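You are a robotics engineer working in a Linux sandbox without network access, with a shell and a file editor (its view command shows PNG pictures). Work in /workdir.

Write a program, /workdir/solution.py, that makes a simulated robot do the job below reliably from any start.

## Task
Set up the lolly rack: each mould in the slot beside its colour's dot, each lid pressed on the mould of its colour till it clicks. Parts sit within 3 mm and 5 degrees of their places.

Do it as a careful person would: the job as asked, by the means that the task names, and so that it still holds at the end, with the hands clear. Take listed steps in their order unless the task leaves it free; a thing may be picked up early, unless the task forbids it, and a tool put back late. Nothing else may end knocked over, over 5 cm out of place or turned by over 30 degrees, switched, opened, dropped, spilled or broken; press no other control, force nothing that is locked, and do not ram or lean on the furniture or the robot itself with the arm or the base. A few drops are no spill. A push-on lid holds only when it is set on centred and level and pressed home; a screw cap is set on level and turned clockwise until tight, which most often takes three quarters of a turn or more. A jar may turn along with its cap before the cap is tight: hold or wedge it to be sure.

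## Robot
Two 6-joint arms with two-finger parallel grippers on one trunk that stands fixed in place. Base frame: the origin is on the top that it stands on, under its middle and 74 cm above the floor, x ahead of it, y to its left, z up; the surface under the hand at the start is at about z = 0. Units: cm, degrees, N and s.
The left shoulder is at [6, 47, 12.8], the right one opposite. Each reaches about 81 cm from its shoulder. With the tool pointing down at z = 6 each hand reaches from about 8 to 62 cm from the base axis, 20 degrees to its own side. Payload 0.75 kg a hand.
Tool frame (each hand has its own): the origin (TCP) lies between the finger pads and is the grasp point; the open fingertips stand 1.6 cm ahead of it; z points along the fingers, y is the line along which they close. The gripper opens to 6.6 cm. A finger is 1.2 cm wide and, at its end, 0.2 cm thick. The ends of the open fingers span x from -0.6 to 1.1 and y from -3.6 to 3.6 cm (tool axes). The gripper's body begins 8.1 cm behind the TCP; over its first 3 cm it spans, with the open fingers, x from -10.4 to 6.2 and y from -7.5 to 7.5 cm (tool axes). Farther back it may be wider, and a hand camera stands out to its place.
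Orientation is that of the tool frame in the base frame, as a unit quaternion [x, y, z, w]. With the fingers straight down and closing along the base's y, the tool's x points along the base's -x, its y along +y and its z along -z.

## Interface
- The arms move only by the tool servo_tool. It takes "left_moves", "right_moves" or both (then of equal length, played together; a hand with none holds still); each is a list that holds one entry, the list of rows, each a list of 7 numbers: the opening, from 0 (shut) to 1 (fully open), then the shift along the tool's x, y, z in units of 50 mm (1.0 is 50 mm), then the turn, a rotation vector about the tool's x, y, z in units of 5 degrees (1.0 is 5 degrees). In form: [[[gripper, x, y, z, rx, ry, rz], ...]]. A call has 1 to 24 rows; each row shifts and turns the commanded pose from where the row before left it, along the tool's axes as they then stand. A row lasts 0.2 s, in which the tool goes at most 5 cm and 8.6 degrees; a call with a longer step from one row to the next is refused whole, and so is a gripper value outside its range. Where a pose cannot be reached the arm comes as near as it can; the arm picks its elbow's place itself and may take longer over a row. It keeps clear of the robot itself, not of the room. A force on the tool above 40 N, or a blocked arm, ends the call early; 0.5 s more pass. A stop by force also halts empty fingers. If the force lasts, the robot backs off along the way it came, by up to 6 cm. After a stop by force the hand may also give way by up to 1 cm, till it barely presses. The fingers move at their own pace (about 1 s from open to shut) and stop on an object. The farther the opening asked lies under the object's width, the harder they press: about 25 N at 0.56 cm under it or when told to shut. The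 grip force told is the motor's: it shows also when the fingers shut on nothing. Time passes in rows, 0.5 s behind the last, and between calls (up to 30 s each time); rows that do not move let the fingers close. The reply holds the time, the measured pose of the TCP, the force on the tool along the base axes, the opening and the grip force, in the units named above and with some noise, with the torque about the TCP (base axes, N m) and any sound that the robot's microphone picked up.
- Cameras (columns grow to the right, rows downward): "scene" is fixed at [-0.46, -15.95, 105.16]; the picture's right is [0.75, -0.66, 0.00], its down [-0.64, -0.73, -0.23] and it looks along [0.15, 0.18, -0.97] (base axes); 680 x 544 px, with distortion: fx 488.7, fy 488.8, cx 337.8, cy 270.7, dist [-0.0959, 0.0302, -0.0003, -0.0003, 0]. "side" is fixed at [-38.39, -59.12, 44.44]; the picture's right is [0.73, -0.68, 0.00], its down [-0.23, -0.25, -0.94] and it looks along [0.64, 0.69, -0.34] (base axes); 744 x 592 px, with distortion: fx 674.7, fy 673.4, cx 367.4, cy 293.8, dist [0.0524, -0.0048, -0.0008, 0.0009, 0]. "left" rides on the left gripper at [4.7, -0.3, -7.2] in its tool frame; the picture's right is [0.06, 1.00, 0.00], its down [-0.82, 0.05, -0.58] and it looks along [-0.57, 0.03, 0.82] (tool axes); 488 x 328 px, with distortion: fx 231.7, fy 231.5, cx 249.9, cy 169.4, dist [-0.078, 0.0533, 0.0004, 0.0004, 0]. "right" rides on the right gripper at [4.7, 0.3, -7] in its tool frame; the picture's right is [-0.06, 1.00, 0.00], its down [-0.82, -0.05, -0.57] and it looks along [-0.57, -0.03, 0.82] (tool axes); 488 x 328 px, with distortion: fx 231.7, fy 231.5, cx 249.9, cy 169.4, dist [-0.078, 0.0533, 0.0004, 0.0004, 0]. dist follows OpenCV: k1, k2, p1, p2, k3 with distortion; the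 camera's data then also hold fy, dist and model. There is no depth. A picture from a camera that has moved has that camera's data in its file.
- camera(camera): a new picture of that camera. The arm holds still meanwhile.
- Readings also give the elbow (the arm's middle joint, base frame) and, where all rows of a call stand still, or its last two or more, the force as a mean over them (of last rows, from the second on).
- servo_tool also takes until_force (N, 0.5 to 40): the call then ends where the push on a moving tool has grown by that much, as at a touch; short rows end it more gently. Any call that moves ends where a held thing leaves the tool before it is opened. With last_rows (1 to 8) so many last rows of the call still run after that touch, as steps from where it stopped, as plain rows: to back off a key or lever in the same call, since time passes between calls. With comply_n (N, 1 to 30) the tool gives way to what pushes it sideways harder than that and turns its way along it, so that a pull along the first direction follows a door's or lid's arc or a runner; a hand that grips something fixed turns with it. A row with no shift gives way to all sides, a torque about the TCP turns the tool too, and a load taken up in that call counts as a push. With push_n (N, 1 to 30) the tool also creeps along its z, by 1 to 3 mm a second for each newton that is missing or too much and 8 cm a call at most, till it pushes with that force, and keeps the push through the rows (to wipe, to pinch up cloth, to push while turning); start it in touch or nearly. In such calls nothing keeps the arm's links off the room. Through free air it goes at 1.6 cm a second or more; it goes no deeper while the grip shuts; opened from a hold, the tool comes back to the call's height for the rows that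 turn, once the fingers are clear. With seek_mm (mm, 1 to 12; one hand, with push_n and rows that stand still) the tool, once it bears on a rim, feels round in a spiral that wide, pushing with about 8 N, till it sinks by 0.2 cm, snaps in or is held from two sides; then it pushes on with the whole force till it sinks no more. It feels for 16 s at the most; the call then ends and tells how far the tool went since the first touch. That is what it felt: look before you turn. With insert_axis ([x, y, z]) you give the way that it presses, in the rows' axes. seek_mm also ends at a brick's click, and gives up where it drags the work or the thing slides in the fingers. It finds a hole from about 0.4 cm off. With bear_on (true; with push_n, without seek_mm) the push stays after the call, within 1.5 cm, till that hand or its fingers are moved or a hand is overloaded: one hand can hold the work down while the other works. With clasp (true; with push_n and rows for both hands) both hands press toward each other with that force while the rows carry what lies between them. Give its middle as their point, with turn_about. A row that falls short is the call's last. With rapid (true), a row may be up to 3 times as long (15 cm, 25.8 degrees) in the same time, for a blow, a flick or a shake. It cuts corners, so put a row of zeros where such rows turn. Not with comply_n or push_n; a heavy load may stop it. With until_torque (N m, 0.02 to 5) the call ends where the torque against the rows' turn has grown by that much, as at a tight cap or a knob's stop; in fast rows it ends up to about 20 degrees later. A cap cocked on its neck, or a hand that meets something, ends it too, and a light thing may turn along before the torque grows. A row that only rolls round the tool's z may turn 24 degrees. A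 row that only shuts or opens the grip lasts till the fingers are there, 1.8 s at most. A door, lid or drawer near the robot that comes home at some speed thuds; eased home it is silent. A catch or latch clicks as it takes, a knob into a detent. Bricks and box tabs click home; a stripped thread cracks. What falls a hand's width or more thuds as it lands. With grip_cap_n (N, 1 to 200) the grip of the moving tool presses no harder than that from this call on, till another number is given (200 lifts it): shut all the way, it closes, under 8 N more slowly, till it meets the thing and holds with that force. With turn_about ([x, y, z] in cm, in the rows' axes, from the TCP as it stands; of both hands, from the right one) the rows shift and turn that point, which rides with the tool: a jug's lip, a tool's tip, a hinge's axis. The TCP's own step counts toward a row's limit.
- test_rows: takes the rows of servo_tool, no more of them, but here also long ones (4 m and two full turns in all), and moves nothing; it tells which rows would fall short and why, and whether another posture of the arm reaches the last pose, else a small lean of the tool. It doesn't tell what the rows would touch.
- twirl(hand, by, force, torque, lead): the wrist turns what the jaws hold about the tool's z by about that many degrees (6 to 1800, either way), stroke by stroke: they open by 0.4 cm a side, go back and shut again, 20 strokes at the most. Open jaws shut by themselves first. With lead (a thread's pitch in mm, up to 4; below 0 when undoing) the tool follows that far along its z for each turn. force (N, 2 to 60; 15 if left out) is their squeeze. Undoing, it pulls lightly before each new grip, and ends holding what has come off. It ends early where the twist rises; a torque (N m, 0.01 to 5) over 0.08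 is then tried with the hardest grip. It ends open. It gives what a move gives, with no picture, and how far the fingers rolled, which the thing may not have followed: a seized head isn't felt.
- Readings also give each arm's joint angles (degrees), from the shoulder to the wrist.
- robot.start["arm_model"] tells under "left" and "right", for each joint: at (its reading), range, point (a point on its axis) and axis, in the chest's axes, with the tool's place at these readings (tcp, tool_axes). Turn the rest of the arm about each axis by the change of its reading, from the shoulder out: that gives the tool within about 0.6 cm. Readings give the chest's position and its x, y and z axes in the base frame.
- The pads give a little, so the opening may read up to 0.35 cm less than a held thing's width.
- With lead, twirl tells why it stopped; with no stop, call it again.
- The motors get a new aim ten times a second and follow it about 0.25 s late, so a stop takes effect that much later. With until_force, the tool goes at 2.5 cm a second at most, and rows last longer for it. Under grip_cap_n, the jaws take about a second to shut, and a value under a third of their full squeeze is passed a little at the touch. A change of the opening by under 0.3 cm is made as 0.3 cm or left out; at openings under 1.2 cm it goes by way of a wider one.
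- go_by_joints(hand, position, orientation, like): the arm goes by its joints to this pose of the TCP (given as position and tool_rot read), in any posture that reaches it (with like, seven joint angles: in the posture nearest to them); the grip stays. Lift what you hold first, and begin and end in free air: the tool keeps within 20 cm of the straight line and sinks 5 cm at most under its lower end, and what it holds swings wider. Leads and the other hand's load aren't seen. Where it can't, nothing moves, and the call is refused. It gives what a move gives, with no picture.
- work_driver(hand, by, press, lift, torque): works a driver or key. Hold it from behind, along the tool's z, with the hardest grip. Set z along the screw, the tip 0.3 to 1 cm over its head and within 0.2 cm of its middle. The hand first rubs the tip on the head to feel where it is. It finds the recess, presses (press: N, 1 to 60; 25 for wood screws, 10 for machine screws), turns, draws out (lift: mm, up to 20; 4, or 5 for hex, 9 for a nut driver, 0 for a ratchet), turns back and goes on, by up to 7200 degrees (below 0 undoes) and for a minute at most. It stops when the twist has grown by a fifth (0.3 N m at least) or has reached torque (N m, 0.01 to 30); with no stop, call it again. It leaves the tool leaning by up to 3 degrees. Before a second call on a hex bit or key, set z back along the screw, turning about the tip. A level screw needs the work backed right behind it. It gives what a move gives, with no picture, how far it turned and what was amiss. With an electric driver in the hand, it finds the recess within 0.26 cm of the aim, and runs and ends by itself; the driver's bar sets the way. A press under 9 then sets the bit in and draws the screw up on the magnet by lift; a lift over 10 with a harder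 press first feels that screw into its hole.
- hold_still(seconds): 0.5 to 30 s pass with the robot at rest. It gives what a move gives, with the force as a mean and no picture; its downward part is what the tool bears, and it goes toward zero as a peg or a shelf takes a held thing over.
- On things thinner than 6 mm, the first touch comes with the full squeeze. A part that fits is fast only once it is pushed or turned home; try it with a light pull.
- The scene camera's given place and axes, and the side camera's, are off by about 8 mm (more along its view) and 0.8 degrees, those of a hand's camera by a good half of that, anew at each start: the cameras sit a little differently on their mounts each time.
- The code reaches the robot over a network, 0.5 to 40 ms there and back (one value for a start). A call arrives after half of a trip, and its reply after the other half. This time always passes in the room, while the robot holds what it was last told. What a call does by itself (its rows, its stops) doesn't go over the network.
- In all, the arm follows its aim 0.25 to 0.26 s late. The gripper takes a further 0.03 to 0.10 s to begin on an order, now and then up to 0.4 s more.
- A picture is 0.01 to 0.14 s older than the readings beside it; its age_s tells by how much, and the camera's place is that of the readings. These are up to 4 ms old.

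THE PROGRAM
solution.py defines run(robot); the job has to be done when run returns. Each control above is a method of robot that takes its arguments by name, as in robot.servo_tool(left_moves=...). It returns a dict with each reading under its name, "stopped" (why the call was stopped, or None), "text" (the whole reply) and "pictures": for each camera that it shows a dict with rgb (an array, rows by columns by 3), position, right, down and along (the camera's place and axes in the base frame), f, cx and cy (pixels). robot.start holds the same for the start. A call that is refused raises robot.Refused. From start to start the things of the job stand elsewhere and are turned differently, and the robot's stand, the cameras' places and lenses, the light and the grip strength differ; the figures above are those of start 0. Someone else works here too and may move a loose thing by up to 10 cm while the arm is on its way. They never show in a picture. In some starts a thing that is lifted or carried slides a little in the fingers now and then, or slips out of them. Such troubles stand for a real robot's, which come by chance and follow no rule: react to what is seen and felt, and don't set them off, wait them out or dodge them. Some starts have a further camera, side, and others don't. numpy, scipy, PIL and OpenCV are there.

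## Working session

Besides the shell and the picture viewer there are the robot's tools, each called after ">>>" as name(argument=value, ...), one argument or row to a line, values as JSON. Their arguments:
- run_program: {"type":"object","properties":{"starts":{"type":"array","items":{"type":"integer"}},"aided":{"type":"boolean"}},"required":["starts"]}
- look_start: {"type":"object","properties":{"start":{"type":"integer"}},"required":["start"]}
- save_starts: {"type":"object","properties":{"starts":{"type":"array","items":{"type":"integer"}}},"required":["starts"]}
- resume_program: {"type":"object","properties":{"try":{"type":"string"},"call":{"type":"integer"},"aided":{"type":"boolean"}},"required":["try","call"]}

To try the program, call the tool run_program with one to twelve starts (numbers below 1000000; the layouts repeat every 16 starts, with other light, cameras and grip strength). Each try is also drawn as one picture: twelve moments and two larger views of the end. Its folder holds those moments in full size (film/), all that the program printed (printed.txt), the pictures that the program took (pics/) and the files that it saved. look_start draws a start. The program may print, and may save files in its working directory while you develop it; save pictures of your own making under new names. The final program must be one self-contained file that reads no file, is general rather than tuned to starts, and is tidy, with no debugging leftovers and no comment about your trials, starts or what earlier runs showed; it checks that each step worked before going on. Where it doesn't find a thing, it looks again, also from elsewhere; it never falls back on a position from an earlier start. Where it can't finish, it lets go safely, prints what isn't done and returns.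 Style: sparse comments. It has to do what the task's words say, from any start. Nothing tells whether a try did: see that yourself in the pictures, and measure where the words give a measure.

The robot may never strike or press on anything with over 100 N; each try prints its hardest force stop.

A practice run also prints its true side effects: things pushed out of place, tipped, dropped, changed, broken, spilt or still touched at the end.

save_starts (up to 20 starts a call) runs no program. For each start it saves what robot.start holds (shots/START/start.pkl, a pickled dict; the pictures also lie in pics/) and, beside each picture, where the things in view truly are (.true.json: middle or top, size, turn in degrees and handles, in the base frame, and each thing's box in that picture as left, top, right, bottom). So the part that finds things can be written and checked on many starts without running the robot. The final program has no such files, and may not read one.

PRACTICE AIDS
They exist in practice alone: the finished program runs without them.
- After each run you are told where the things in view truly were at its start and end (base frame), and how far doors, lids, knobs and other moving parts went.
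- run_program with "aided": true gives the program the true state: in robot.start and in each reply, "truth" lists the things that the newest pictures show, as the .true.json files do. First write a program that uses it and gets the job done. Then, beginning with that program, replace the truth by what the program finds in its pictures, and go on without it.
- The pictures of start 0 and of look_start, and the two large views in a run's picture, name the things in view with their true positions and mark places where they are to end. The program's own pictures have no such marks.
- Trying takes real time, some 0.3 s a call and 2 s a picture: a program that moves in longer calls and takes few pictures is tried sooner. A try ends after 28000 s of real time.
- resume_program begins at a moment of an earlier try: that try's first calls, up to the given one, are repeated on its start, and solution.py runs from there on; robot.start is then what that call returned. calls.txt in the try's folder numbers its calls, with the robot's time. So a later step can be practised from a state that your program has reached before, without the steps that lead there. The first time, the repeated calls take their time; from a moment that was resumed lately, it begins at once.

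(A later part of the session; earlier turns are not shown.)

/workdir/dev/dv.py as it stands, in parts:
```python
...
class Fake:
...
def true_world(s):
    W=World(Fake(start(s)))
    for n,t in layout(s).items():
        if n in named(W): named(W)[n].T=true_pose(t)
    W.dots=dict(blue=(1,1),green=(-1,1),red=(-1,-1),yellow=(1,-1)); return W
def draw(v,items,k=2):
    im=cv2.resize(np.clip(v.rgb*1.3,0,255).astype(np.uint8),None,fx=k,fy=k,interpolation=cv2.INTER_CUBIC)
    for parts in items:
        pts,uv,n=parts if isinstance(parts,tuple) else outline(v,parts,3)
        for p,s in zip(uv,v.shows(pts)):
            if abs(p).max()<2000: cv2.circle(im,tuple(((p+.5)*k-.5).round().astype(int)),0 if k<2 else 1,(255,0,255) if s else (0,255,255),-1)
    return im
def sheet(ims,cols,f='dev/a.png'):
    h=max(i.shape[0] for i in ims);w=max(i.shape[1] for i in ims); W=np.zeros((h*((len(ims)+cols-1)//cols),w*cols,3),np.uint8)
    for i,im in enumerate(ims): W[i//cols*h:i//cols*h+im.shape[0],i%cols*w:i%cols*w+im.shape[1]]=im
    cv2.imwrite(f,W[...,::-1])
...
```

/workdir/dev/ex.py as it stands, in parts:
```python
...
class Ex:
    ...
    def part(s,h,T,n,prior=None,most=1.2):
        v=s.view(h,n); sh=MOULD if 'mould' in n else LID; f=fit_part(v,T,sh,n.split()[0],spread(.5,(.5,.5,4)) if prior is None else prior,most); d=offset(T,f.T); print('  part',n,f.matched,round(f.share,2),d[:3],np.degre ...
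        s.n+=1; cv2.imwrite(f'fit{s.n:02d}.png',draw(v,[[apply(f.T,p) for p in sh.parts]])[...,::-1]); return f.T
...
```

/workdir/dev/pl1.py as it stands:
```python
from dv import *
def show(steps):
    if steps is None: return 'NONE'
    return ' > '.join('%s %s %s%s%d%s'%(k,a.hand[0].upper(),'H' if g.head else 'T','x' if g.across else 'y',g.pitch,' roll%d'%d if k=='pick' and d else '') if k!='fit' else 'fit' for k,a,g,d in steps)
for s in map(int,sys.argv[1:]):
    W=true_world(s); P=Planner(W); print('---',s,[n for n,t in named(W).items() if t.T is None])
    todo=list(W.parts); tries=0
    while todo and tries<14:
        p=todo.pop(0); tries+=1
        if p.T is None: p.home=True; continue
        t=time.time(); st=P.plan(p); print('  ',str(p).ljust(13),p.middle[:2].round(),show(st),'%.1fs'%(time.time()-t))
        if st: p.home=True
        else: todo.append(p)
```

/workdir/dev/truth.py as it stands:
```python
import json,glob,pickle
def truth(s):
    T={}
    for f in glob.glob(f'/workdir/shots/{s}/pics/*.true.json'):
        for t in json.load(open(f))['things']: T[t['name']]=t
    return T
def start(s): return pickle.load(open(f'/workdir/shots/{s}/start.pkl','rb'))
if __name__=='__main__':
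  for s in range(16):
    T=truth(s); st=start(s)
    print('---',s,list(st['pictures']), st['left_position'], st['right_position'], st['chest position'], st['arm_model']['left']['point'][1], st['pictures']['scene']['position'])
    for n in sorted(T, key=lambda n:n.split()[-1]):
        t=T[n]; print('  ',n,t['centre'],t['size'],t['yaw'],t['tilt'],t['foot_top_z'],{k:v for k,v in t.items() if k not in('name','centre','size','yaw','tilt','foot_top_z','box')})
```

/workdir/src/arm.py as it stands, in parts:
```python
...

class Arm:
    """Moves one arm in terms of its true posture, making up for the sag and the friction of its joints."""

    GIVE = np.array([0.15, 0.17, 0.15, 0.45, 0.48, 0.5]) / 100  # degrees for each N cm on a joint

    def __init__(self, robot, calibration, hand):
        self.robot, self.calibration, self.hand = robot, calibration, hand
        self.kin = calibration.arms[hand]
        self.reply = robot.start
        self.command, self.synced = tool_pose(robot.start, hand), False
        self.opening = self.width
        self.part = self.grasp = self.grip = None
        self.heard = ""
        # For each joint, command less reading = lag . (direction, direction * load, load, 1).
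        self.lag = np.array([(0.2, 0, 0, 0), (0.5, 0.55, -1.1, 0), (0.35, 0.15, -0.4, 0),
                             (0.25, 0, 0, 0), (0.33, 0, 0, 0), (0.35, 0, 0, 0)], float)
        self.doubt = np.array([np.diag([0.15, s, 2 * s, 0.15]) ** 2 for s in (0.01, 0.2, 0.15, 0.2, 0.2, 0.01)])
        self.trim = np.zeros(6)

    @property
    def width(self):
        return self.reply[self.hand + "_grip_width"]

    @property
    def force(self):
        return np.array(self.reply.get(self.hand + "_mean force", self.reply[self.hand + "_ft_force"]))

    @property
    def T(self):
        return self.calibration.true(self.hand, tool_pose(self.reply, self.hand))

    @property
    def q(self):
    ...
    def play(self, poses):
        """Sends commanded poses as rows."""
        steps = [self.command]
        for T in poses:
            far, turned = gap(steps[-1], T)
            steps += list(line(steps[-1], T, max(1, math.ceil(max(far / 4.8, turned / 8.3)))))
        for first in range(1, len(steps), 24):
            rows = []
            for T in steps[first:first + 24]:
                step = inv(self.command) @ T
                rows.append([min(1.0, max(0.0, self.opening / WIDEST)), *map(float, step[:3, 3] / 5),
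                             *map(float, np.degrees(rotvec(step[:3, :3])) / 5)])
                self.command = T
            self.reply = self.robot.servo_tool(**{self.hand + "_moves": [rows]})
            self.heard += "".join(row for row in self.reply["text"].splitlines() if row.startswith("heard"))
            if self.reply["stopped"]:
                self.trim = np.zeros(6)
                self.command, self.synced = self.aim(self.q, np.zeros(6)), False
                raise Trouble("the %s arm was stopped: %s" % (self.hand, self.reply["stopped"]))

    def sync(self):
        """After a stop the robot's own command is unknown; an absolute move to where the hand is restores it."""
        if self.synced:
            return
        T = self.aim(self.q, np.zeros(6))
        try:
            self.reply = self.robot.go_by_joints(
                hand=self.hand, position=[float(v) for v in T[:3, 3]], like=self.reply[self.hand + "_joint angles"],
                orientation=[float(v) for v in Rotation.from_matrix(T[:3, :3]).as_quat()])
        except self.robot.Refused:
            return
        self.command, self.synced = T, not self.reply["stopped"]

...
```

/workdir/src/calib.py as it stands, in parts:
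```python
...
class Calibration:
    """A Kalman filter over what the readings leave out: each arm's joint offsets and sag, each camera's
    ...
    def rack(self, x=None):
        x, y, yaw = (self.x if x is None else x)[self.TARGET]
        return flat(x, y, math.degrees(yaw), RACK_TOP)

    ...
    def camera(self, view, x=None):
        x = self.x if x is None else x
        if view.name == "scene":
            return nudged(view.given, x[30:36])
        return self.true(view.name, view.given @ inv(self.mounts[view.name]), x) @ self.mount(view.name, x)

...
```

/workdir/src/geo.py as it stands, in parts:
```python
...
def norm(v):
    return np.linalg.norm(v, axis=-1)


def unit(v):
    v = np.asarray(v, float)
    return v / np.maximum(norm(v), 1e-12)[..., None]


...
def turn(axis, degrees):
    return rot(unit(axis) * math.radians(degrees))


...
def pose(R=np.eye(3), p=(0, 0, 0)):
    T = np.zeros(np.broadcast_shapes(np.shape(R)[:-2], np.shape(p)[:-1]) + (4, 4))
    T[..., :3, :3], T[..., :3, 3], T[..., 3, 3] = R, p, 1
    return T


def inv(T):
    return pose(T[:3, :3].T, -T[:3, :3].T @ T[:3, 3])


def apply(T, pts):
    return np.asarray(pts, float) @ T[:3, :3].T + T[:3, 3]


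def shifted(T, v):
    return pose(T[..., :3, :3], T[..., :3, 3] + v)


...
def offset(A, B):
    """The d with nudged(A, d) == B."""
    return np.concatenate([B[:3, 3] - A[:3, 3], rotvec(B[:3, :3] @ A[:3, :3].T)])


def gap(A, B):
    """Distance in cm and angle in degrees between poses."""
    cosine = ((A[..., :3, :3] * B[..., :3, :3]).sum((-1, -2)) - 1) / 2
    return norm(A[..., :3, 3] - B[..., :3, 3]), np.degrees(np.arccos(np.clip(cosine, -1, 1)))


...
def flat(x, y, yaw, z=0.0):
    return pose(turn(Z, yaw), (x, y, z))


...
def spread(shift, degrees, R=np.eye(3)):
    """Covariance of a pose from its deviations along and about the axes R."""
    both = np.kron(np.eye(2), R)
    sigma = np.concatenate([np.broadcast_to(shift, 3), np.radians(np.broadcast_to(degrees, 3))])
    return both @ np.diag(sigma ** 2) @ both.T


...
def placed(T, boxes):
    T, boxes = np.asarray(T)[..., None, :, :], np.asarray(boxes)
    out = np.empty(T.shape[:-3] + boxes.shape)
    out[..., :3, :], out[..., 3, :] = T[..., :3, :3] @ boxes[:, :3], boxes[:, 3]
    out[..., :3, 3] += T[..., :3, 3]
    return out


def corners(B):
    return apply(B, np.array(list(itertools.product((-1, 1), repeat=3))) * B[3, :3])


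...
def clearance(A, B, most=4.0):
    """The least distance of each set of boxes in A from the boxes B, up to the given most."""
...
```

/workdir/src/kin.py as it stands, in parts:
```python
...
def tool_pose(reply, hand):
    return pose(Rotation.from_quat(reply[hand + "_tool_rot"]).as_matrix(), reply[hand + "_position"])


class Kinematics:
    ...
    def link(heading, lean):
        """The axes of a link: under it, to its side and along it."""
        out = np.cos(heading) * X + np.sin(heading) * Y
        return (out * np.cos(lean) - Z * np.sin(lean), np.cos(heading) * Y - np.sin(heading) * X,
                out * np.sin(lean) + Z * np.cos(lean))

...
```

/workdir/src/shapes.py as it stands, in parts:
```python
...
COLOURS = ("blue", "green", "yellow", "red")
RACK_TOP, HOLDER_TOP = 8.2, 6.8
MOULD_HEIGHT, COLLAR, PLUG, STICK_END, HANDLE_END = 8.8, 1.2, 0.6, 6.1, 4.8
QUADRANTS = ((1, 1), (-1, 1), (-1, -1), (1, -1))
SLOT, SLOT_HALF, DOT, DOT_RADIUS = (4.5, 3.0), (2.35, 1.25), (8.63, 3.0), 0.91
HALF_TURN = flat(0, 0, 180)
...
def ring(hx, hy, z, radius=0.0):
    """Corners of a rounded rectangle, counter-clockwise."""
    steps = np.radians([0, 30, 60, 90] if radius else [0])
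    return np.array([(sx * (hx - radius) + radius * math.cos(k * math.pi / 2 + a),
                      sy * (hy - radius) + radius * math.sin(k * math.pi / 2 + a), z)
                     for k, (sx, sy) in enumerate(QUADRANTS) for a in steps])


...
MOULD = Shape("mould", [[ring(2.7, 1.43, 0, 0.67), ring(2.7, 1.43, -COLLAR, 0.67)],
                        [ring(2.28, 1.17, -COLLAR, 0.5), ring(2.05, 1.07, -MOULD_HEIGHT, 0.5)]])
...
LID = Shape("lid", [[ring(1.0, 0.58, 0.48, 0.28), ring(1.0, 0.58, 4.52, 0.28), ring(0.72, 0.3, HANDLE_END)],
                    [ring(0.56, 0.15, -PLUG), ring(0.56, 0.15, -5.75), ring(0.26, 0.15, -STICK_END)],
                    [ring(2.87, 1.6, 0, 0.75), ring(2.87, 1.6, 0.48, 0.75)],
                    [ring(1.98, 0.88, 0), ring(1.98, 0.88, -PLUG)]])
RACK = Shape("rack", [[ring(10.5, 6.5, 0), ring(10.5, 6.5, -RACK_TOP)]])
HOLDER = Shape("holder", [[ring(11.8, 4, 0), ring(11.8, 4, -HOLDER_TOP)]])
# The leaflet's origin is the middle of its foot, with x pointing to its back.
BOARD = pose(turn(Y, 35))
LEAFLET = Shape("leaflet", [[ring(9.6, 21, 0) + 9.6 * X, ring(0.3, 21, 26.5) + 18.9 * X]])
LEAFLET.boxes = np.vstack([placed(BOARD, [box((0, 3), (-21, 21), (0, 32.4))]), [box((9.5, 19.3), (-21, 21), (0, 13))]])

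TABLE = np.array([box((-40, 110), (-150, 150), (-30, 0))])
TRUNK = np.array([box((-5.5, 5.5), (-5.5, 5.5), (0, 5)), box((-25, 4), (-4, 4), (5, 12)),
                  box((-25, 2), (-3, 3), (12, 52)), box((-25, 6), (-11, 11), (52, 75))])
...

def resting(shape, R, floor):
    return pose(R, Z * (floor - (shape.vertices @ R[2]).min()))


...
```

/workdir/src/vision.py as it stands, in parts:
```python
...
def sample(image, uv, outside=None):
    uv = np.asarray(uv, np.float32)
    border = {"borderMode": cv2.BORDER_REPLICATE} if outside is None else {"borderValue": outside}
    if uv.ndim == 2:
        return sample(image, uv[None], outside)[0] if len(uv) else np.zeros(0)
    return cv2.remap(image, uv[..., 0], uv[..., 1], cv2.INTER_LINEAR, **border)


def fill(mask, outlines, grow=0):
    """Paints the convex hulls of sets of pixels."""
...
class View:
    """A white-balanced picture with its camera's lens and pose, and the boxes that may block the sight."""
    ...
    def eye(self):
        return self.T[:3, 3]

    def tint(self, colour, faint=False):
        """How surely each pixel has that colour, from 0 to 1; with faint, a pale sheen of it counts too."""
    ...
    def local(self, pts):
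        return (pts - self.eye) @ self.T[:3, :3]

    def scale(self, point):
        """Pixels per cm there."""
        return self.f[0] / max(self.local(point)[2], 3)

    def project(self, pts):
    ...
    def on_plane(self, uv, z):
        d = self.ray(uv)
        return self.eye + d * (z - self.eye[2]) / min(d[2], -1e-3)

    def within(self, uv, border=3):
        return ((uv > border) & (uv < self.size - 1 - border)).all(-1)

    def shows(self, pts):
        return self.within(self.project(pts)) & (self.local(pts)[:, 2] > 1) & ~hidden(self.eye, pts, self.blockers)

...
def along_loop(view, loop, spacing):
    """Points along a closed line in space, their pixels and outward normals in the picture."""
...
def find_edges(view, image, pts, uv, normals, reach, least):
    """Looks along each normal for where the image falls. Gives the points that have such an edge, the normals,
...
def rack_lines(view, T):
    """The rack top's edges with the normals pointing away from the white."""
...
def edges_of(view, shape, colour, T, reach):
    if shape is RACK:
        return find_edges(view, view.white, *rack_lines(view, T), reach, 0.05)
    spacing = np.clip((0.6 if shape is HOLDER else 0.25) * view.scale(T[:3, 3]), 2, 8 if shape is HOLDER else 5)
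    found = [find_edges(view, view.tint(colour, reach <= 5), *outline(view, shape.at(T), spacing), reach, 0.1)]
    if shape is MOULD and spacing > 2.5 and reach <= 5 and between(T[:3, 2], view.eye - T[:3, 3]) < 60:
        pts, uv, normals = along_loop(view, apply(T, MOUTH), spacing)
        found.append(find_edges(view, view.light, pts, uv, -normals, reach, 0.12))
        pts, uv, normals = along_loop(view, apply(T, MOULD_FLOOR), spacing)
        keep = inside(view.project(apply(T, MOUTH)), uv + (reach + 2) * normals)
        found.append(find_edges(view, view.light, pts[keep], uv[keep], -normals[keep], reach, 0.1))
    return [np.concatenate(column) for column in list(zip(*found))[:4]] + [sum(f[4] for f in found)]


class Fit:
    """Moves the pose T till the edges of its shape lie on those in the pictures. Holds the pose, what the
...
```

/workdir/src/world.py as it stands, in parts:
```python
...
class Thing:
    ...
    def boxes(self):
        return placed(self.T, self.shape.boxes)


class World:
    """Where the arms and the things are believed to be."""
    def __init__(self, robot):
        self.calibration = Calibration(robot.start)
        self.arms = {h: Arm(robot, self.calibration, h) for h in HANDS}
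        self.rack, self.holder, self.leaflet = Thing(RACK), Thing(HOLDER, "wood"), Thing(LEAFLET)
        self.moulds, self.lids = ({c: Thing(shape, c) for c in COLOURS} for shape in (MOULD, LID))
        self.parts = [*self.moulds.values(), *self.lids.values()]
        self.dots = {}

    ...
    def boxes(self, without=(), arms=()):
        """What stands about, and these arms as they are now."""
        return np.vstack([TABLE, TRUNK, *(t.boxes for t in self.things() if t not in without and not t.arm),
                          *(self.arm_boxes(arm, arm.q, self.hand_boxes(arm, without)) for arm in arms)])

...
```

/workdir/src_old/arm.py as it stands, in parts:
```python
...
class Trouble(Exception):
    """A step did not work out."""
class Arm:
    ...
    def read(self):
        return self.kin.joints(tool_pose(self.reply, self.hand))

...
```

```bash
cd /workdir; sleep 3; cat /tmp/a.txt; (python3 dev/pl1.py 1 2 3 4 5 > /tmp/a.txt &) ; python3 dev/pl1.py 8 10 11 12 15; sleep 3; cat /tmp/a.txt; head -40 runs/009_start3/calls.txt | cut -c1-220; cat solution.py | head -40
```

```text
--- 6 []
   blue mould    [33. 16.] pick L Hx7 > fit 3.7s
   green mould   [23. 10.] pick L Hy0 > fit 0.3s
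   yellow mould  [46. 11.] pick L Hy0 > set down R Hy7 > fit 0.3s
   red mould     [35. 40.] pick L Hx14 > fit 0.2s
   blue lid      [ 25. -20.] pick R Tx90 roll13 > hand over L Hx7 > fit 2.9s
   green lid     [ 40. -34.] NONE 0.3s
   yellow lid    [ 14. -20.] pick R Tx75 > hand over L Hx21 > fit 0.3s
   red lid       [ 30. -36.] pick R Tx-120 > hand over L Hx21 > fit 0.2s
   green lid     [ 40. -34.] pick R Hx-90 > hand over L Ty-90 > hand over R Hy-7 > fit 0.3s
--- 7 []
   blue mould    [20. 34.] pick L Hy0 > fit 3.6s
   green mould   [30. 26.] pick L Hx0 > fit 0.2s
   yellow mould  [36. 34.] pick L Hx0 > fit 0.3s
   red mould     [42. 28.] pick L Hy0 > fit 0.3s
   blue lid      [ 31. -19.] NONE 2.8s
   green lid     [46. -7.] pick R Tx90 > hand over L Hy0 > fit 0.3s
   yellow lid    [ 23. -19.] pick R Tx90 > hand over L Hy0 > fit 0.3s
   red lid       [ 43. -16.] pick R Tx75 roll13 > hand over L Hx7 > fit 0.3s
   blue lid      [ 31. -19.] pick R Tx105 roll-13 > hand over L Hy0 > fit 0.3s
--- 0 []
   blue mould    [21. 36.] pick L Hy0 > fit 3.5s
   green mould   [25. 26.] pick L Hy7 > fit 0.2s
   yellow mould  [35. 25.] pick L Hy0 > fit 0.2s
   red mould     [35. 36.] pick L Hy7 > fit 0.2s
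   blue lid      [ 31. -23.] pick R Tx-90 > hand over L Hy0 > fit 2.6s
   green lid     [ 42. -21.] pick R Tx90 > hand over L Hy7 > fit 0.2s
   yellow lid    [ 19. -29.] pick R Tx-120 > hand over L Hy0 > fit 0.3s
   red lid       [ 37. -33.] pick R Hy14 > fit 0.2s
--- 8 ['leaflet']
   blue mould    [37. 17.] pick L Hx-21 > fit 3.4s
   green mould   [15.  9.] pick R Hx7 > fit 0.2s
   yellow mould  [26.  9.] pick L Hx7 > fit 0.2s
   red mould     [35. 28.] pick L Hx-21 > fit 0.3s
   blue lid      [ 33. -39.] pick R Hy0 > fit 2.8s
   green lid     [ 55. -43.] pick R Tx-120 > hand over L Hx-36 > fit 0.2s
   yellow lid    [ 27. -46.] pick R Hy0 > fit 0.2s
   red lid       [ 39. -29.] pick R Tx105 > hand over L Hx21 > fit 0.2s
--- 10 []
   blue mould    [20. 31.] pick L Hx0 > fit 3.1s
   green mould   [29. 20.] pick L Hy0 > fit 0.2s
   yellow mould  [37. 22.] pick L Hy7 > fit 0.2s
   red mould     [28. 32.] pick L Hy0 > fit 0.3s
   blue lid      [ 32. -22.] pick R Hx14 > fit 2.5s
   green lid     [ 40. -37.] pick R Hx90 > hand over L Ty90 > hand over R Hx14 > fit 0.3s
   yellow lid    [ 17. -30.] pick R Tx-120 > hand over L Hy7 > fit 0.2s
   red lid       [ 39. -24.] pick R Hy0 > fit 0.2s
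--- 11 []
   blue mould    [24. 32.] pick L Hy0 > fit 3.0s
   green mould   [31. 20.] pick L Hx0 > fit 0.2s
   yellow mould  [48. 25.] pick L Hx7 > fit 0.2s
   red mould     [41. 46.] pick L Hx0 > fit 0.3s
   blue lid      [ 31. -33.] pick R Hx14 > fit 2.5s
   green lid     [ 49. -28.] pick R Hx105 > hand over L Ty120 > hand over R Hx14 > fit 0.2s
   yellow lid    [ 25. -17.] pick R Tx90 > hand over L Hy14 > fit 0.3s
   red lid       [ 34. -19.] pick R Tx90 > hand over L Hy0 > fit 0.2s
--- 12 []
   blue mould    [20. 36.] pick L Hy14 > fit 3.2s
   green mould   [30. 22.] pick L Hy7 > set down R Hx0 > fit 0.2s
   yellow mould  [22.  8.] pick R Hy7 > fit 0.3s
   red mould     [50. 22.] pick L Hx0 > set down R Hx0 > fit 0.2s
   blue lid      [ 31. -46.] pick R Tx90 roll13 > hand over L Hy21 > fit 2.5s
   green lid     [ 49. -41.] pick R Hx90 > hand over L Ty-90 > hand over R Hy-7 > fit 0.3s
   yellow lid    [ 17. -31.] pick R Tx90 > hand over L Hy14 > fit 0.2s
   red lid       [ 39. -33.] pick R Hy0 > fit 0.2s
--- 15 []
   blue mould    [14. 32.] pick L Hy-21 > fit 2.9s
   green mould   [14. 12.] pick L Hy0 > fit 0.3s
   yellow mould  [35.  8.] pick R Hx-21 > fit 0.2s
   red mould     [36. 29.] pick L Hy7 > fit 0.2s
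   blue lid      [ 30. -43.] pick R Hy0 > fit 2.6s
   green lid     [ 47. -37.] pick R Tx90 > hand over L Hy7 > fit 0.3s
   yellow lid    [ 20. -35.] pick R Hx90 > hand over L Ty-90 > hand over R Hy-7 > fit 0.3s
   red lid       [ 37. -34.] pick R Tx90 > hand over L Hy14 > fit 0.2s
--- 1 []
   blue mould    [20. 39.] pick L Hx7 > fit 3.4s
   green mould   [16. 20.] pick L Hx0 > fit 0.3s
   yellow mould  [36. 24.] pick L Hx-21 > fit 0.2s
   red mould     [21. 27.] pick L Hx7 > fit 0.3s
   blue lid      [ 35. -25.] pick R Tx-120 > hand over L Hy7 > fit 2.7s
   green lid     [ 49. -38.] pick R Tx-105 roll-13 > hand over L Hy0 > fit 0.4s
   yellow lid    [ 24. -38.] pick R Tx90 > hand over L Hx21 > fit 0.2s
   red lid       [ 42. -31.] pick R Hy0 > fit 0.2s
--- 2 []
   blue mould    [29. 23.] pick L Hx0 > fit 3.1s
   green mould   [9. 8.] pick L Hx0 > fit 0.2s
   yellow mould  [39. 25.] pick L Hx0 > fit 0.2s
   red mould     [32. 43.] pick L Hx0 > fit 0.2s
   blue lid      [ 23. -48.] pick R Tx90 > hand over L Hy0 > fit 2.5s
   green lid     [ 47. -31.] pick R Tx90 > hand over L Hy0 > fit 0.2s
   yellow lid    [ 27. -16.] pick R Tx90 > hand over L Hx0 > fit 0.4s
   red lid       [ 35. -43.] pick R Tx-120 > hand over L Hy-7 > fit 0.3s
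--- 3 []
   blue mould    [20. 34.] pick L Hy0 > fit 3.0s
   green mould   [22. 25.] pick L Hy0 > fit 0.2s
   yellow mould  [31. 24.] pick L Hy0 > fit 0.3s
   red mould     [28. 36.] pick L Hx0 > fit 0.2s
   blue lid      [ 10. -26.] pick R Hy0 > fit 2.3s
   green lid     [ 30. -20.] pick R Tx90 > hand over L Hy0 > fit 0.2s
   yellow lid    [ 19. -12.] pick R Tx90 > hand over L Hy0 > fit 0.3s
   red lid       [ 16. -26.] pick R Hy21 > fit 0.2s
--- 4 []
   blue mould    [25. 49.] pick L Hx7 > fit 3.1s
   green mould   [19. 25.] pick L Hy0 > fit 0.2s
   yellow mould  [43. 24.] pick L Hx0 > fit 0.2s
   red mould     [35. 34.] pick L Hx0 > fit 0.2s
   blue lid      [ 27. -18.] pick R Tx-120 > hand over L Hx7 > fit 2.5s
   green lid     [ 41. -28.] pick R Tx90 roll13 > hand over L Hx7 > fit 0.3s
   yellow lid    [ 14. -30.] pick R Tx120 > hand over L Hy0 > fit 0.4s
   red lid       [ 36. -21.] pick R Hx90 > hand over L Ty120 > hand over R Hy28 > fit 0.3s
--- 5 []
   blue mould    [26. 43.] pick L Hy0 > fit 3.0s
   green mould   [ 8. 10.] pick R Hx7 > fit 0.3s
   yellow mould  [36. 14.] pick L Hy0 > fit 0.2s
   red mould     [29. 32.] pick L Hy0 > set down R Hy0 > fit 0.2s
   blue lid      [ 25. -45.] pick R Tx-90 > hand over L Hy0 > fit 2.7s
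   green lid     [ 45. -40.] pick R Tx90 > hand over L Hy21 > fit 0.2s
   yellow lid    [ 18. -23.] pick R Tx120 > hand over L Hy0 > fit 0.3s
   red lid       [ 32. -23.] pick R Tx-105 > hand over L Hy21 > fit 0.2s
1 0.8 s go_by_joints
2 2.8 s servo_tool
3 3.5 s go_by_joints
4 6.5 s servo_tool
5 9.2 s servo_tool
6 9.3 s camera
7 11.2 s servo_tool
8 11.2 s camera
9 14.4 s servo_tool
10 14.4 s camera
11 16.1 s servo_tool
12 16.1 s camera
13 18.8 s servo_tool
14 18.8 s camera
15 22.2 s servo_tool
16 22.2 s camera
17 24.5 s servo_tool
18 24.5 s camera
19 27.4 s servo_tool
20 30.7 s servo_tool
21 30.8 s camera
22 32.8 s servo_tool
23 32.9 s camera
24 36.1 s servo_tool
25 36.1 s camera
26 38.2 s servo_tool
27 38.3 s camera
28 40.7 s servo_tool
29 40.8 s camera
30 44.0 s servo_tool
31 44.1 s camera
32 46.4 s servo_tool
33 46.5 s camera
34 50.1 s servo_tool
35 53.1 s servo_tool
36 54.0 s servo_tool
37 54.1 s camera
38 55.1 s servo_tool
39 56.8 s servo_tool
40 56.9 s camera
import sys; sys.path[:0]=['/workdir/src','/workdir/dev']
from ex import *
def run(robot):
    s=Ex(robot)
    try: main(s,robot)
    finally: s.save()
def main(s,robot):
    TT={t['name']:true_pose(t) for t in robot.start['truth']}; s.C.set_rack(TT['lolly rack'],.3); L,R=s.A['left'],s.A['right']
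    park={'left':pointing([25,52,32],0),'right':pointing([25,-52,32],0)}
    for h in HANDS: s.A[h].sync(); s.go(h,park[h])
    for h in HANDS: s.calib(h); s.go(h,park[h])
    rows=[]
    for a,p,yaw,tilt,lean in((R,[38,-32],0,0,0),(R,[38,-32],30,25,0),(R,[38,-32],-20,0,20),(L,[40,42],0,20,-15)):
        T=pointing(p+[2.2],yaw,tilt,lean); s.go(a.hand,shifted(T,[0,0,18])); a.set_jaws(0); a.straight(T,2); a.settle(T)
        for k in range(16):
            st=a.play([shifted(a.command,[0,0,-.25])]*1); 
            if st: print(st); break
            a.play([a.command]*2)
            rows.append((a.kin.joints(a.command),a.read,a.kin.chain(a.read),a.force,a.reply[a.hand+'_wrist_torque'],a.kin.load(a.read)))
            print(k,a.kin.joints(a.command)-a.read,a.force,offset(T,a.T))
            if np.linalg.norm(a.force)>27: break
        a.sync(); a.straight(shifted(T,[0,0,18]),2); s.go(a.hand,park[a.hand])
    pickle.dump(rows,open('rows.pkl','wb'))
    for (yl,tl,yr,tr,dy) in((-90,70,90,20,(12,8,6,4,3)),(-90,45,90,45,(12,8,6,4,3,2))):
        R.set_jaws(1.2); L.set_jaws(3)
        s.go('right',pointing([25,-6,28],yr,tr))
        for d in dy:
            s.go('left',pointing([25,-6+d,28],yl,tl)); print(d,brief(L.reply,'left'))
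        robot.camera(camera='scene'); robot.camera(camera='left'); robot.camera(camera='right')
        s.go('left',pointing([25,10,28],yl,tl))
```

```bash
cd /workdir; python3 - <<'E'
s=open('src/arm.py').read()
s=s.replace('''class Arm:
''','''class Link:
    """Calls the robot and keeps its latest reply."""

    def __init__(self, robot):
        self.robot, self.reply = robot, robot.start

    def call(self, name, **arguments):
        try:
            self.reply = getattr(self.robot, name)(**arguments)
        except self.robot.Refused as refusal:
            raise Trouble("%s was refused: %s" % (name, refusal)) from None
        return self.reply


class Arm:
''')
s=s.replace('''    def __init__(self, robot, calibration, hand):
        self.robot, self.calibration, self.hand = robot, calibration, hand
        self.kin = calibration.arms[hand]
        self.reply = robot.start
        self.command, self.synced = tool_pose(robot.start, hand), False
''','''    def __init__(self, link, calibration, hand):
        self.link, self.calibration, self.hand = link, calibration, hand
        self.kin = calibration.arms[hand]
        self.command, self.synced = tool_pose(self.reply, hand), False
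''')
s=s.replace('''    @property
    def width(self):''','''    @property
    def reply(self):
        return self.link.reply

    @property
    def width(self):''')
s=s.replace('''            self.reply = self.robot.servo_tool(**{self.hand + "_moves": [rows]})
''','''            self.link.call("servo_tool", **{self.hand + "_moves": [rows]})
''')
s=s.replace('''            self.reply = self.robot.go_by_joints(
                hand=self.hand, position=[float(v) for v in T[:3, 3]], like=self.reply[self.hand + "_joint angles"],
                orientation=[float(v) for v in Rotation.from_matrix(T[:3, :3]).as_quat()])
        except self.robot.Refused:
''','''            self.link.call("go_by_joints", hand=self.hand, position=T[:3, 3].tolist(), like=self.reply[self.hand + "_joint angles"],
                           orientation=Rotation.from_matrix(T[:3, :3]).as_quat().tolist())
        except Trouble:
''')
open('src/arm.py','w').write(s)
s=open('src/world.py').read()
s=s.replace('''        self.calibration = Calibration(robot.start)
        self.arms = {h: Arm(robot, self.calibration, h) for h in HANDS}
''','''        self.link, self.calibration = Link(robot), Calibration(robot.start)
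        self.arms = {h: Arm(self.link, self.calibration, h) for h in HANDS}
''')
open('src/world.py','w').write(s)
E
python3 - <<'E'
import sys; sys.path[:0]=['/workdir/dev']
from dv import *
ims=[]
for s in (8,24,1,2,4,5,10,12,14,15,17,19):
    st=start(s); v=View('scene',st['pictures']['scene']); W=true_world(s)
    im=draw(v,[[corners(b)] for b in TRUNK]+([[apply(W.leaflet.T@BOARD,ring(0,21,0)+Z*np.array([[0],[32.4],[32.4],[0]]))]] if W.leaflet.T is not None else []),1)
    ims.append(cv2.resize(im,(453,362)))
    print(s,v.eye)
sheet(ims,3,'/workdir/dev/a.png')
E
```

```text
8 [ -1.65   3.26 118.42]
24 [  1.62  12.58 118.55]
1 [ 44.35   7.05 114.08]
2 [ 35.07 -25.78 114.07]
4 [-11.13  50.99 140.38]
5 [ -3.22 -11.65 115.14]
10 [ -1.18  17.76 108.9 ]
12 [ 36.41  -1.03 120.67]
14 [  6.52 -21.61 111.43]
15 [ -6.02 -15.18 111.6 ]
17 [ -8.9    9.3  109.73]
19 [-0.19 16.99 99.14]
```

View /workdir/dev/a.png

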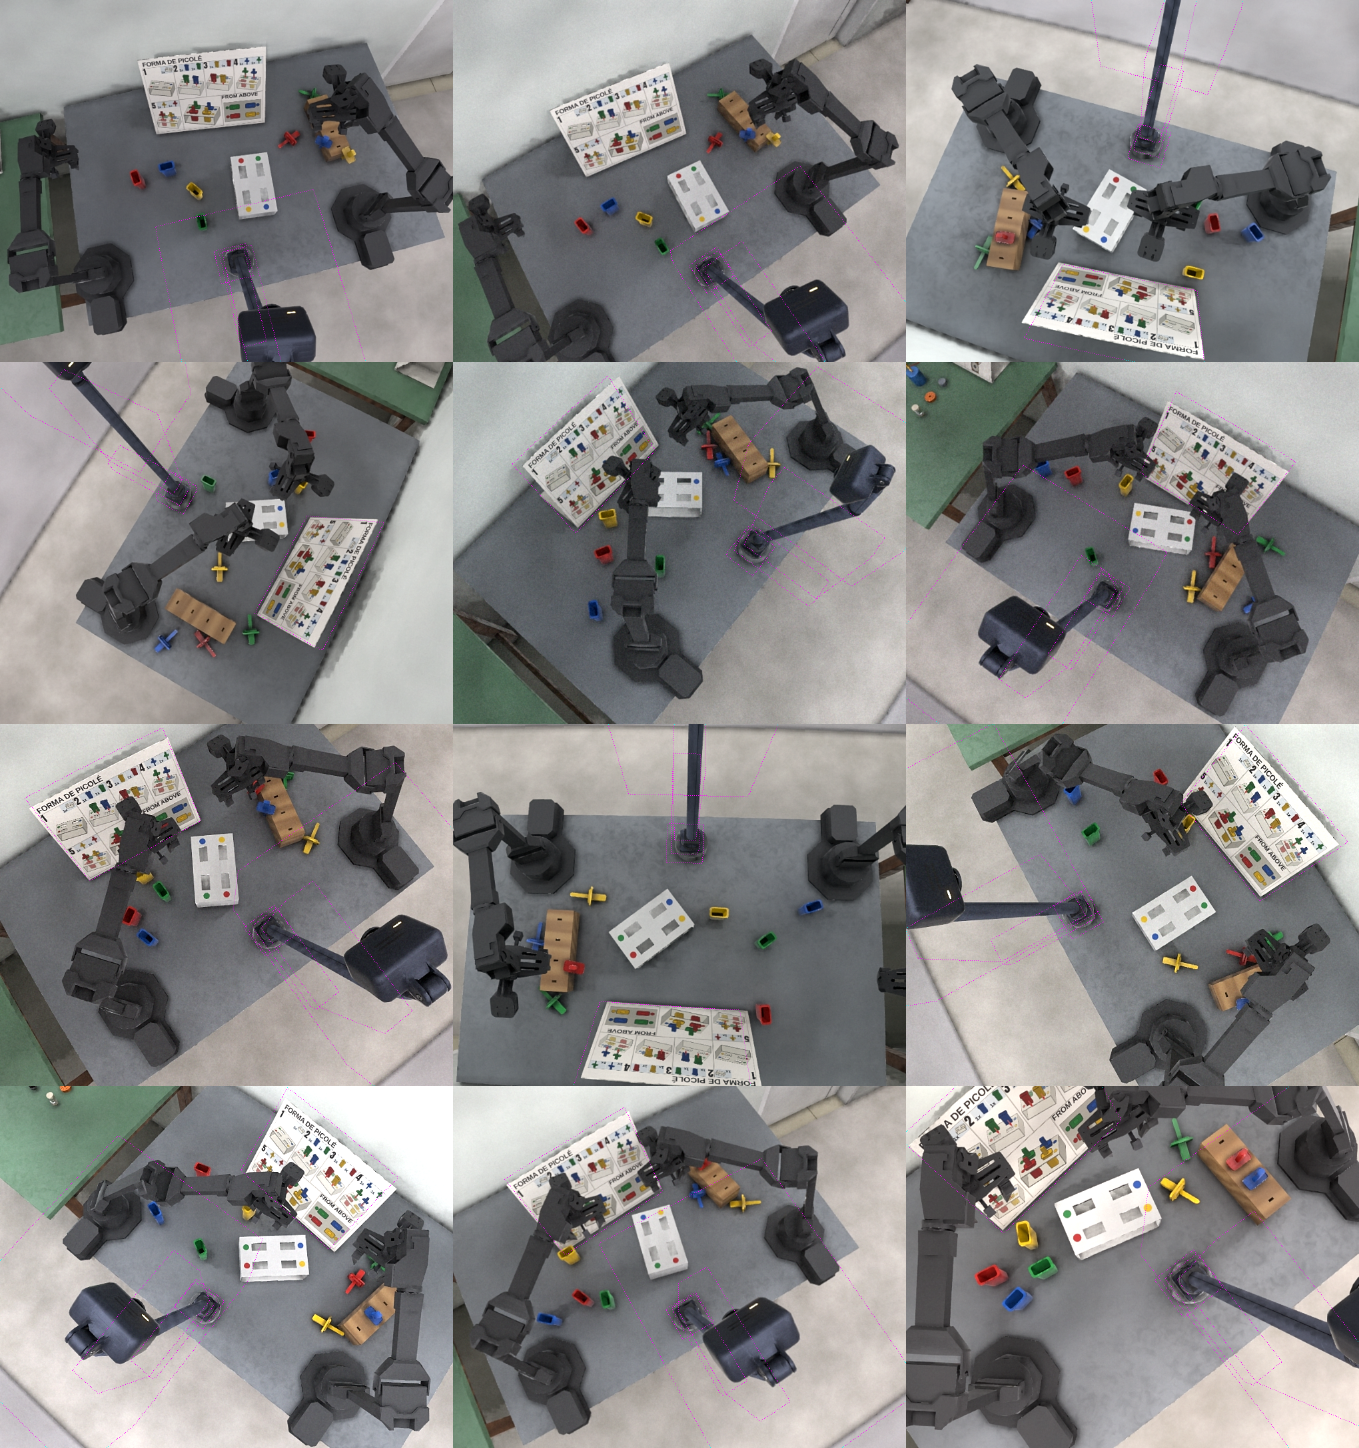

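```bash
cd /workdir; python3 - <<'E'
s=open('src/shapes.py').read()
s=s.replace('''BOARD = pose(turn(Y, 35))
''','''BOARD = pose(turn(Y, 35))
PAGE = apply(BOARD, [(0, 21, 0), (0, 21, 29.7), (0, -21, 29.7), (0, -21, 0)])
''')
a=s.index('def resting(')
s=s[:a]+'''def resting(shape, R, floor=0.0):
    return pose(R, Z * (floor - (shape.vertices @ R[2]).min()))


# The poses in which a part may come to rest, but for place and heading; each with its support and likelihood.
RESTS = {MOULD: [(resting(MOULD, np.eye(3)), None, 1.0), (pose(p=Z * (RACK_TOP + COLLAR)), RACK, 1.0),
                 (resting(MOULD, turn(X, 180)), None, 0.85)]
         + [(resting(MOULD, R, floor), support, 0.9) for R in (turn(X, 87.3), turn(Y, 85.1))
            for floor, support in ((0, None), (RACK_TOP, RACK))],
         LID: [(resting(LID, turn(X, 103)), None, 1.0), (pose(p=Z * (HOLDER_TOP + PLUG)), HOLDER, 1.0),
               (pose(p=Z * (RACK_TOP + COLLAR)), RACK, 0.95), (resting(LID, turn(X, 76)), None, 0.85),
               (resting(LID, turn(Y, 114)), None, 0.85), (resting(LID, turn(X, 103), RACK_TOP), RACK, 0.85),
               (resting(LID, turn(X, 103), HOLDER_TOP), HOLDER, 0.85)]}
'''
open('src/shapes.py','w').write(s)
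s=open('src/vision.py').read()
s=s.replace('''    spacing = np.clip((0.6 if shape is HOLDER''','''    if shape is LEAFLET:
        return find_edges(view, view.white, *along_loop(view, apply(T, PAGE), 6), reach, 0.15)
    spacing = np.clip((0.6 if shape is HOLDER''')
open('src/vision.py','w').write(s)
E
cat > src/find.py <<'E'
from plan import *


def probes(loop, spacing, depth):
    """Pairs of points along a flat closed line, so deep inside and outside of it."""
    normal = unit(np.cross(loop[1] - loop[0], loop[2] - loop[1]))
    pairs = []
    for a, b in zip(loop, np.roll(loop, -1, 0)):
        count, inward = max(1, round(norm(b - a) / spacing)), depth * np.cross(normal, unit(b - a))
        pairs += [(p + inward, p - inward) for p in a + np.outer(np.arange(0.5, count) / count, b - a)]
    return np.array(pairs)


def sweep(view, image, pairs, cap, centre, half, step, yaws):
    """The place and heading at which the image best falls from the first to the second point of all pairs."""
    pad = math.ceil(norm(pairs[..., :2]).max() / step) + 1
    xs, ys = (c + step * np.arange(-round(h / step) - pad, round(h / step) + pad + 1) for c, h in zip(centre, half))
    heights, maps = np.round(pairs[..., 2], 1), {}
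    for z in np.unique(heights):
        pts = np.stack(np.meshgrid(xs, ys, z, indexing="ij"), -1)[:, :, 0]
        uv = view.project(pts)
        maps[z] = np.where(view.within(uv) & (view.local(pts)[..., 2] > 1), sample(image, uv), np.nan)
    rows, columns, best = len(xs) - 2 * pad, len(ys) - 2 * pad, (-math.inf, None)
    for yaw in yaws:
        score = np.zeros((rows, columns), np.float32)
        for cells, zs in zip(np.rint(pairs @ turn(Z, yaw).T / step).astype(int) + pad, heights):
            high, low = (maps[z][i:i + rows, j:j + columns] for (i, j, _), z in zip(cells, zs))
            score += cv2.patchNaNs(np.clip(high - low, -cap / 2, cap), 0)
        i, j = np.unravel_index(np.argmax(score), score.shape)
        if score[i, j] > best[0]:
            best = score[i, j], flat(xs[i + pad], ys[j + pad], yaw)
    return best[1], best[0] / (cap * len(pairs))


SLOTS = [ring(*SLOT_HALF, RACK_TOP) + (sx * SLOT[0], sy * SLOT[1], 0) for sx, sy in QUADRANTS]
SPOTS = [ring(DOT_RADIUS, DOT_RADIUS, RACK_TOP) + (sx * DOT[0], sy * DOT[1], 0) for sx, sy in QUADRANTS]
PROBES = {RACK: np.vstack([probes(ring(10.5, 6.5, RACK_TOP), 2.6, 0.5)] + [probes(loop, 2.4, 0.5)[:, ::-1] for loop in SLOTS]
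                          + [probes(loop, 2, 0.55)[:, ::-1] for loop in SPOTS]),
          HOLDER: np.vstack([probes(ring(11.8, 4, z), 2.2, 0.8) for z in (0, HOLDER_TOP)]),
          LEAFLET: probes(PAGE, 4, 0.9)}
WORK_AREA = (30, 0), (28, 62)


class Finder:
    """Finds the things in pictures and keeps the world up to date."""

    def __init__(self, world):
        self.world = world

    def look(self, name):
        view = View(name, self.world.link.call("camera", camera=name)["pictures"][name])
        view.T = self.world.calibration.camera(view)
        return view

    def screen(self, view, thing):
        """Tells the view what may hide this thing."""
        view.blockers = np.delete(self.world.boxes([thing], self.world.arms.values()), np.s_[1:1 + len(TRUNK)], 0)

    def fixture(self, view, thing):
        """Searches the whole table for the rack, the holder or the leaflet; gives its fit if that is good."""
        self.screen(view, thing)
        view.blockers = view.blockers if thing.T is not None else TABLE
        if thing.shape is LEAFLET:
            T, score = sweep(view, view.white, PROBES[LEAFLET], 0.5, (52, 0), (20, 40), 1.0, range(-36, 37, 3))
        elif thing.shape is RACK:
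            T, score = sweep(view, view.white, PROBES[RACK], 0.35, (27, 0), (22, 36), 0.5, range(0, 180, 4))
        else:
            T, score = sweep(view, view.tint("wood"), PROBES[HOLDER], 1.0, *WORK_AREA, 0.8, range(0, 180, 6))
        T = shifted(T, -thing.shape.vertices[:, 2].min() * Z)
        fit = Fit([view], thing.shape, thing.colour, T, spread((1, 1, 0.05), (0.1, 0.1, 4)), (5, 4, 3, 2, 2))
        fit.score = score
        return fit

    def read_dots(self, view, T):
        """Which colour lies in which quadrant of the rack at T, if the picture leaves no doubt."""
        pts = [apply(T, ring(0.3, 0.3, 0) + (sx * DOT[0], sy * DOT[1], 0)) for sx, sy in QUADRANTS]
        seen = np.array([[sample(view.tint(c), view.project(p), 0).mean() for p in pts] for c in COLOURS])
        scores = sorted((seen[range(4), order].sum(), order) for order in itertools.permutations(range(4)))
        if scores[-1][0] - scores[-2][0] > 0.6:
            return {c: QUADRANTS[k] for c, k in zip(COLOURS, scores[-1][1])}
        return None

    def blobs(self, view, part):
        """Labels the patches of the part's colour, less what its dot and a twin of known place account for."""
        world, twin = self.world, self.world.twin(part)
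        mask = view.tint(part.colour) > 0.5
        if world.dots:
            sx, sy = world.dots[part.colour]
            mask &= ~view.mask([apply(world.rack.T, ring(1.2, 1.2, 0, 1.2) + (sx * DOT[0], sy * DOT[1], 0))])
        if twin.T is not None:
            mask &= ~view.mask(twin.shape.at(twin.T), 2)
        joined = cv2.dilate(cv2.morphologyEx(mask.astype(np.uint8), cv2.MORPH_OPEN, np.ones((2, 2))), np.ones((5, 5)))
        return cv2.connectedComponents(joined)[1] * mask

    def quality(self, view, part, fit, labels):
        """From 0 to 1, how well the fitted part explains the picture."""
        pts = apply(fit.T, part.shape.points)
        shown = view.shows(pts)
        if shown.mean() < 0.12 or fit.matched < 6:
            return 0.0
        covered = sample(view.tint(part.colour, True), view.project(pts[shown])).mean()
        own = view.mask(part.shape.at(fit.T), 2)
        patches = np.isin(labels, np.setdiff1d(labels[view.mask(part.shape.at(fit.T))], 0))
        explained = ((patches & own).sum() + 10) / (patches.sum() + 10)
        return float(covered * explained ** 2 * fit.share ** 0.5 * (0.7 + 0.3 * shown.mean()))

    def plausible(self, shape, T, support):
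        """Whether a part could rest there."""
        for fixture in (self.world.rack, self.world.holder, self.world.leaflet):
            if fixture.T is None:
                if fixture.shape is support:
                    return False
            elif fixture.shape is support:
                if (np.abs(apply(inv(fixture.T), T[:3, 3]))[:2] > fixture.shape.boxes[0, 3, :2] + (support is HOLDER) * 2.5 - 1).any():
                    return False
            elif clearance(placed(T, shape.boxes), fixture.boxes) < -1.5:
                return False
        return (np.abs(T[:2, 3] - WORK_AREA[0]) < np.add(WORK_AREA[1], 10)).all()

    def guesses(self, view, shape, patch):
        """Resting poses whose silhouettes best overlap a patch, the best first."""
        centre = np.argwhere(patch).mean(0)[::-1]
        zoom = min(1.0, 4.5 / view.scale(view.on_plane(centre, 4)))
        side, slack = 90, 12
        target = cv2.warpAffine(cv2.blur(patch.astype(np.float32), (round(1 / zoom),) * 2),
                                np.c_[zoom * np.eye(2), side / 2 + slack - zoom * centre], (side + 2 * slack,) * 2)
        found = []
        for rest, support, likelihood in RESTS[shape]:
            height, options = apply(rest, shape.middle)[2], []
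            for yaw in range(0, 180 if abs(rest[2, 2]) > 0.9 else 360, 15):
                T = flat(0, 0, yaw) @ rest
                T = shifted(T, view.on_plane(centre, height) - apply(T, shape.middle))
                model = fill(np.zeros((side, side), np.float32), [(view.project(p) - centre) * zoom + side / 2 for p in shape.at(T)])
                _, overlap, _, at = cv2.minMaxLoc(cv2.matchTemplate(target, model, cv2.TM_CCORR))
                T = shifted(T, view.on_plane(centre + np.subtract(at, slack) / zoom, height) - view.on_plane(centre, height))
                options.append((likelihood * overlap / (model.sum() + target.sum() - overlap + 1e-6), yaw, T, support, likelihood))
            options.sort(key=lambda option: -option[0])
            unlike = [o for o in options if abs((o[1] - options[0][1] + 180) % 360 - 180) > 40]
            found += [o for o in (options[0], unlike[0]) if self.plausible(shape, o[2], o[3])]
        return [o[2:] for o in sorted(found, key=lambda option: -option[0]) if o[0] > 0.2]

    def candidates(self, view, part, near=None):
        """For each patch of its colour, the best fit of the part and its quality."""
        self.screen(view, part)
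        labels, leaflet, found = self.blobs(view, part), self.world.leaflet, []
        page = view.mask([] if leaflet.T is None else [apply(leaflet.T, PAGE)])
        for label in np.argsort(-np.bincount(labels.ravel()))[:40]:
            patch = labels == label
            if not label or not patch.any():
                continue
            place = view.on_plane(np.argwhere(patch).mean(0)[::-1], 4)
            if not 1.5 < patch.sum() / view.scale(place) ** 2 < 130 or page[patch].mean() > (0.85 if near is None else 0.98) \
                    or (near is not None and norm(place - near) > 18):
                continue
            options = []
            for T, support, likelihood in self.guesses(view, part.shape, patch)[:4]:
                fit = Fit([view], part.shape, part.colour, T, spread((1, 1, 0.25), (3, 3, 12)), reaches(view, T, 0.8))
                if self.plausible(part.shape, fit.T, support):
                    options.append((likelihood * self.quality(view, part, fit, labels), label, fit.T))
            found += sorted(options, key=lambda option: -option[0])[:1]
        return sorted(found, key=lambda option: -option[0])


def reaches(view, T, within):
    """How far to look for edges in the rounds of a fit, in pixels, when the pose is known to within so many cm."""
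    first = np.clip(within * view.scale(T[:3, 3]), 3, 16)
    return [int(r) for r in np.geomspace(first, 2, 6).round()]
E
cat > dev/f1.py <<'E'
from dv import *
from find import *
def err(sh,A,B):
    return min((np.hypot(*offset(A,T)[:2]),offset(A,T)[2],gap(A,T)[1]) for T in (B,B@HALF_TURN) if gap(A,T)[1]<=90.1) if min(gap(A,B)[1],gap(A,B@HALF_TURN)[1])<90 else (norm(A[:2,3]-B[:2,3]),0,180)
if __name__=='__main__':
  ims=[]
  for s in map(int,sys.argv[1:]):
    st=start(s); W=World(Fake(st)); F=Finder(W); TW=true_world(s)
    v=View('scene',st['pictures']['scene']); print('---',s)
    for th,tr in ((W.leaflet,TW.leaflet),(W.rack,TW.rack),(W.holder,TW.holder)):
        t=time.time(); f=F.fixture(v,th); th.T=f.T
        print('  ',th.shape.name,'score %.2f share %.2f'%(f.score,f.share),tr.T is not None and np.array(err(th.shape,f.T,tr.T)),'%.1fs'%(time.time()-t))
    W.dots=F.read_dots(v,W.rack.T) or {}; print('  ',W.dots)
    res={}
    for p,tr in zip(W.parts,TW.parts):
        t=time.time(); c=F.candidates(v,p); res[p]=c
        print('  ',str(p).ljust(13),[('%.2f'%q,int(l),tr.T is not None and np.array(err(p.shape,T,tr.T)).round(1).tolist()) for q,l,T in c],'%.1fs'%(time.time()-t))
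    v.blockers=TABLE
    ims.append(draw(v,[rack_lines(v,W.rack.T),along_loop(v,apply(W.leaflet.T,PAGE),4),HOLDER.at(W.holder.T)]+[p.shape.at(c[0][2]) for p,c in res.items() if c],1))
  sheet(ims,2)
E
python3 dev/f1.py 8 12 19 2
```

```text
--- 8
   leaflet score 0.61 share 0.79 False 0.0s
   rack score 0.70 share 0.79 [ 2.26 -0.02  0.76] 0.1s
   holder score 0.32 share 0.52 [ 3.49 -0.01  0.51] 0.1s
   {'blue': (1, 1), 'green': (-1, 1), 'yellow': (1, -1), 'red': (-1, -1)}
   blue mould    [('0.95', 8, [1.9, -0.1, 1.4])] 0.3s
   green mould   [('0.81', 10, [1.9, -0.0, 4.0]), ('0.22', 5, [70.2, 0.0, 180.0])] 0.4s
   yellow mould  [('0.80', 8, [2.1, -0.0, 6.6]), ('0.73', 7, [59.1, 0.0, 17.5])] 0.4s
   red mould     [('0.93', 8, [1.9, 0.0, 1.4]), ('0.61', 7, [59.4, 0.0, 64.1])] 0.4s
   blue lid      [('0.92', 7, [3.0, -0.1, 6.2]), ('0.40', 8, [55.8, 5.7, 85.1])] 0.4s
   green lid     [('0.64', 5, [3.6, 0.0, 3.2]), ('0.36', 10, [64.6, 0.0, 180.0])] 0.4s
   yellow lid    [('0.61', 7, [5.6, 0.0, 180.0]), ('0.34', 8, [53.0, 0.0, 180.0])] 0.4s
   red lid       [('0.97', 7, [2.9, -0.1, 1.2]), ('0.51', 8, [57.0, 0.0, 180.0])] 0.4sTraceback (most recent call last):
  File "/workdir/dev/f1.py", line 19, in <module>
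    ims.append(draw(v,[rack_lines(v,W.rack.T),along_loop(v,apply(W.leaflet.T,PAGE),4),HOLDER.at(W.holder.T)]+[p.shape.at(c[0][2]) for p,c in res.items() if c],1))
               ~~~~^^^^^^^^^^^^^^^^^^^^^^^^^^^^^^^^^^^^^^^^^^^^^^^^^^^^^^^^^^^^^^^^^^^^^^^^^^^^^^^^^^^^^^^^^^^^^^^^^^^^^^^^^^^^^^^^^^^^^^^^^^^^^^^^^^^^^^^^^^^^^^
  File "/workdir/dev/dv.py", line 29, in draw
    pts,uv,n=parts if isinstance(parts,tuple) else outline(v,parts,3)
                                                   ~~~~~~~^^^^^^^^^^^
  File "/workdir/src/vision.py", line 124, in outline
    loops = [p[cv2.convexHull(view.project(p).astype(np.float32), returnPoints=False)[:, 0]] for p in pieces]
                              ~~~~~~~~~~~~^^^
  File "/workdir/src/vision.py", line 71, in project
    cam = self.local(pts)
  File "/workdir/src/vision.py", line 64, in local
    return (pts - self.eye) @ self.T[:3, :3]
            ~~~~^~~~~~~~~~
ValueError: operands could not be broadcast together with shapes (276,2) (3,) 
```

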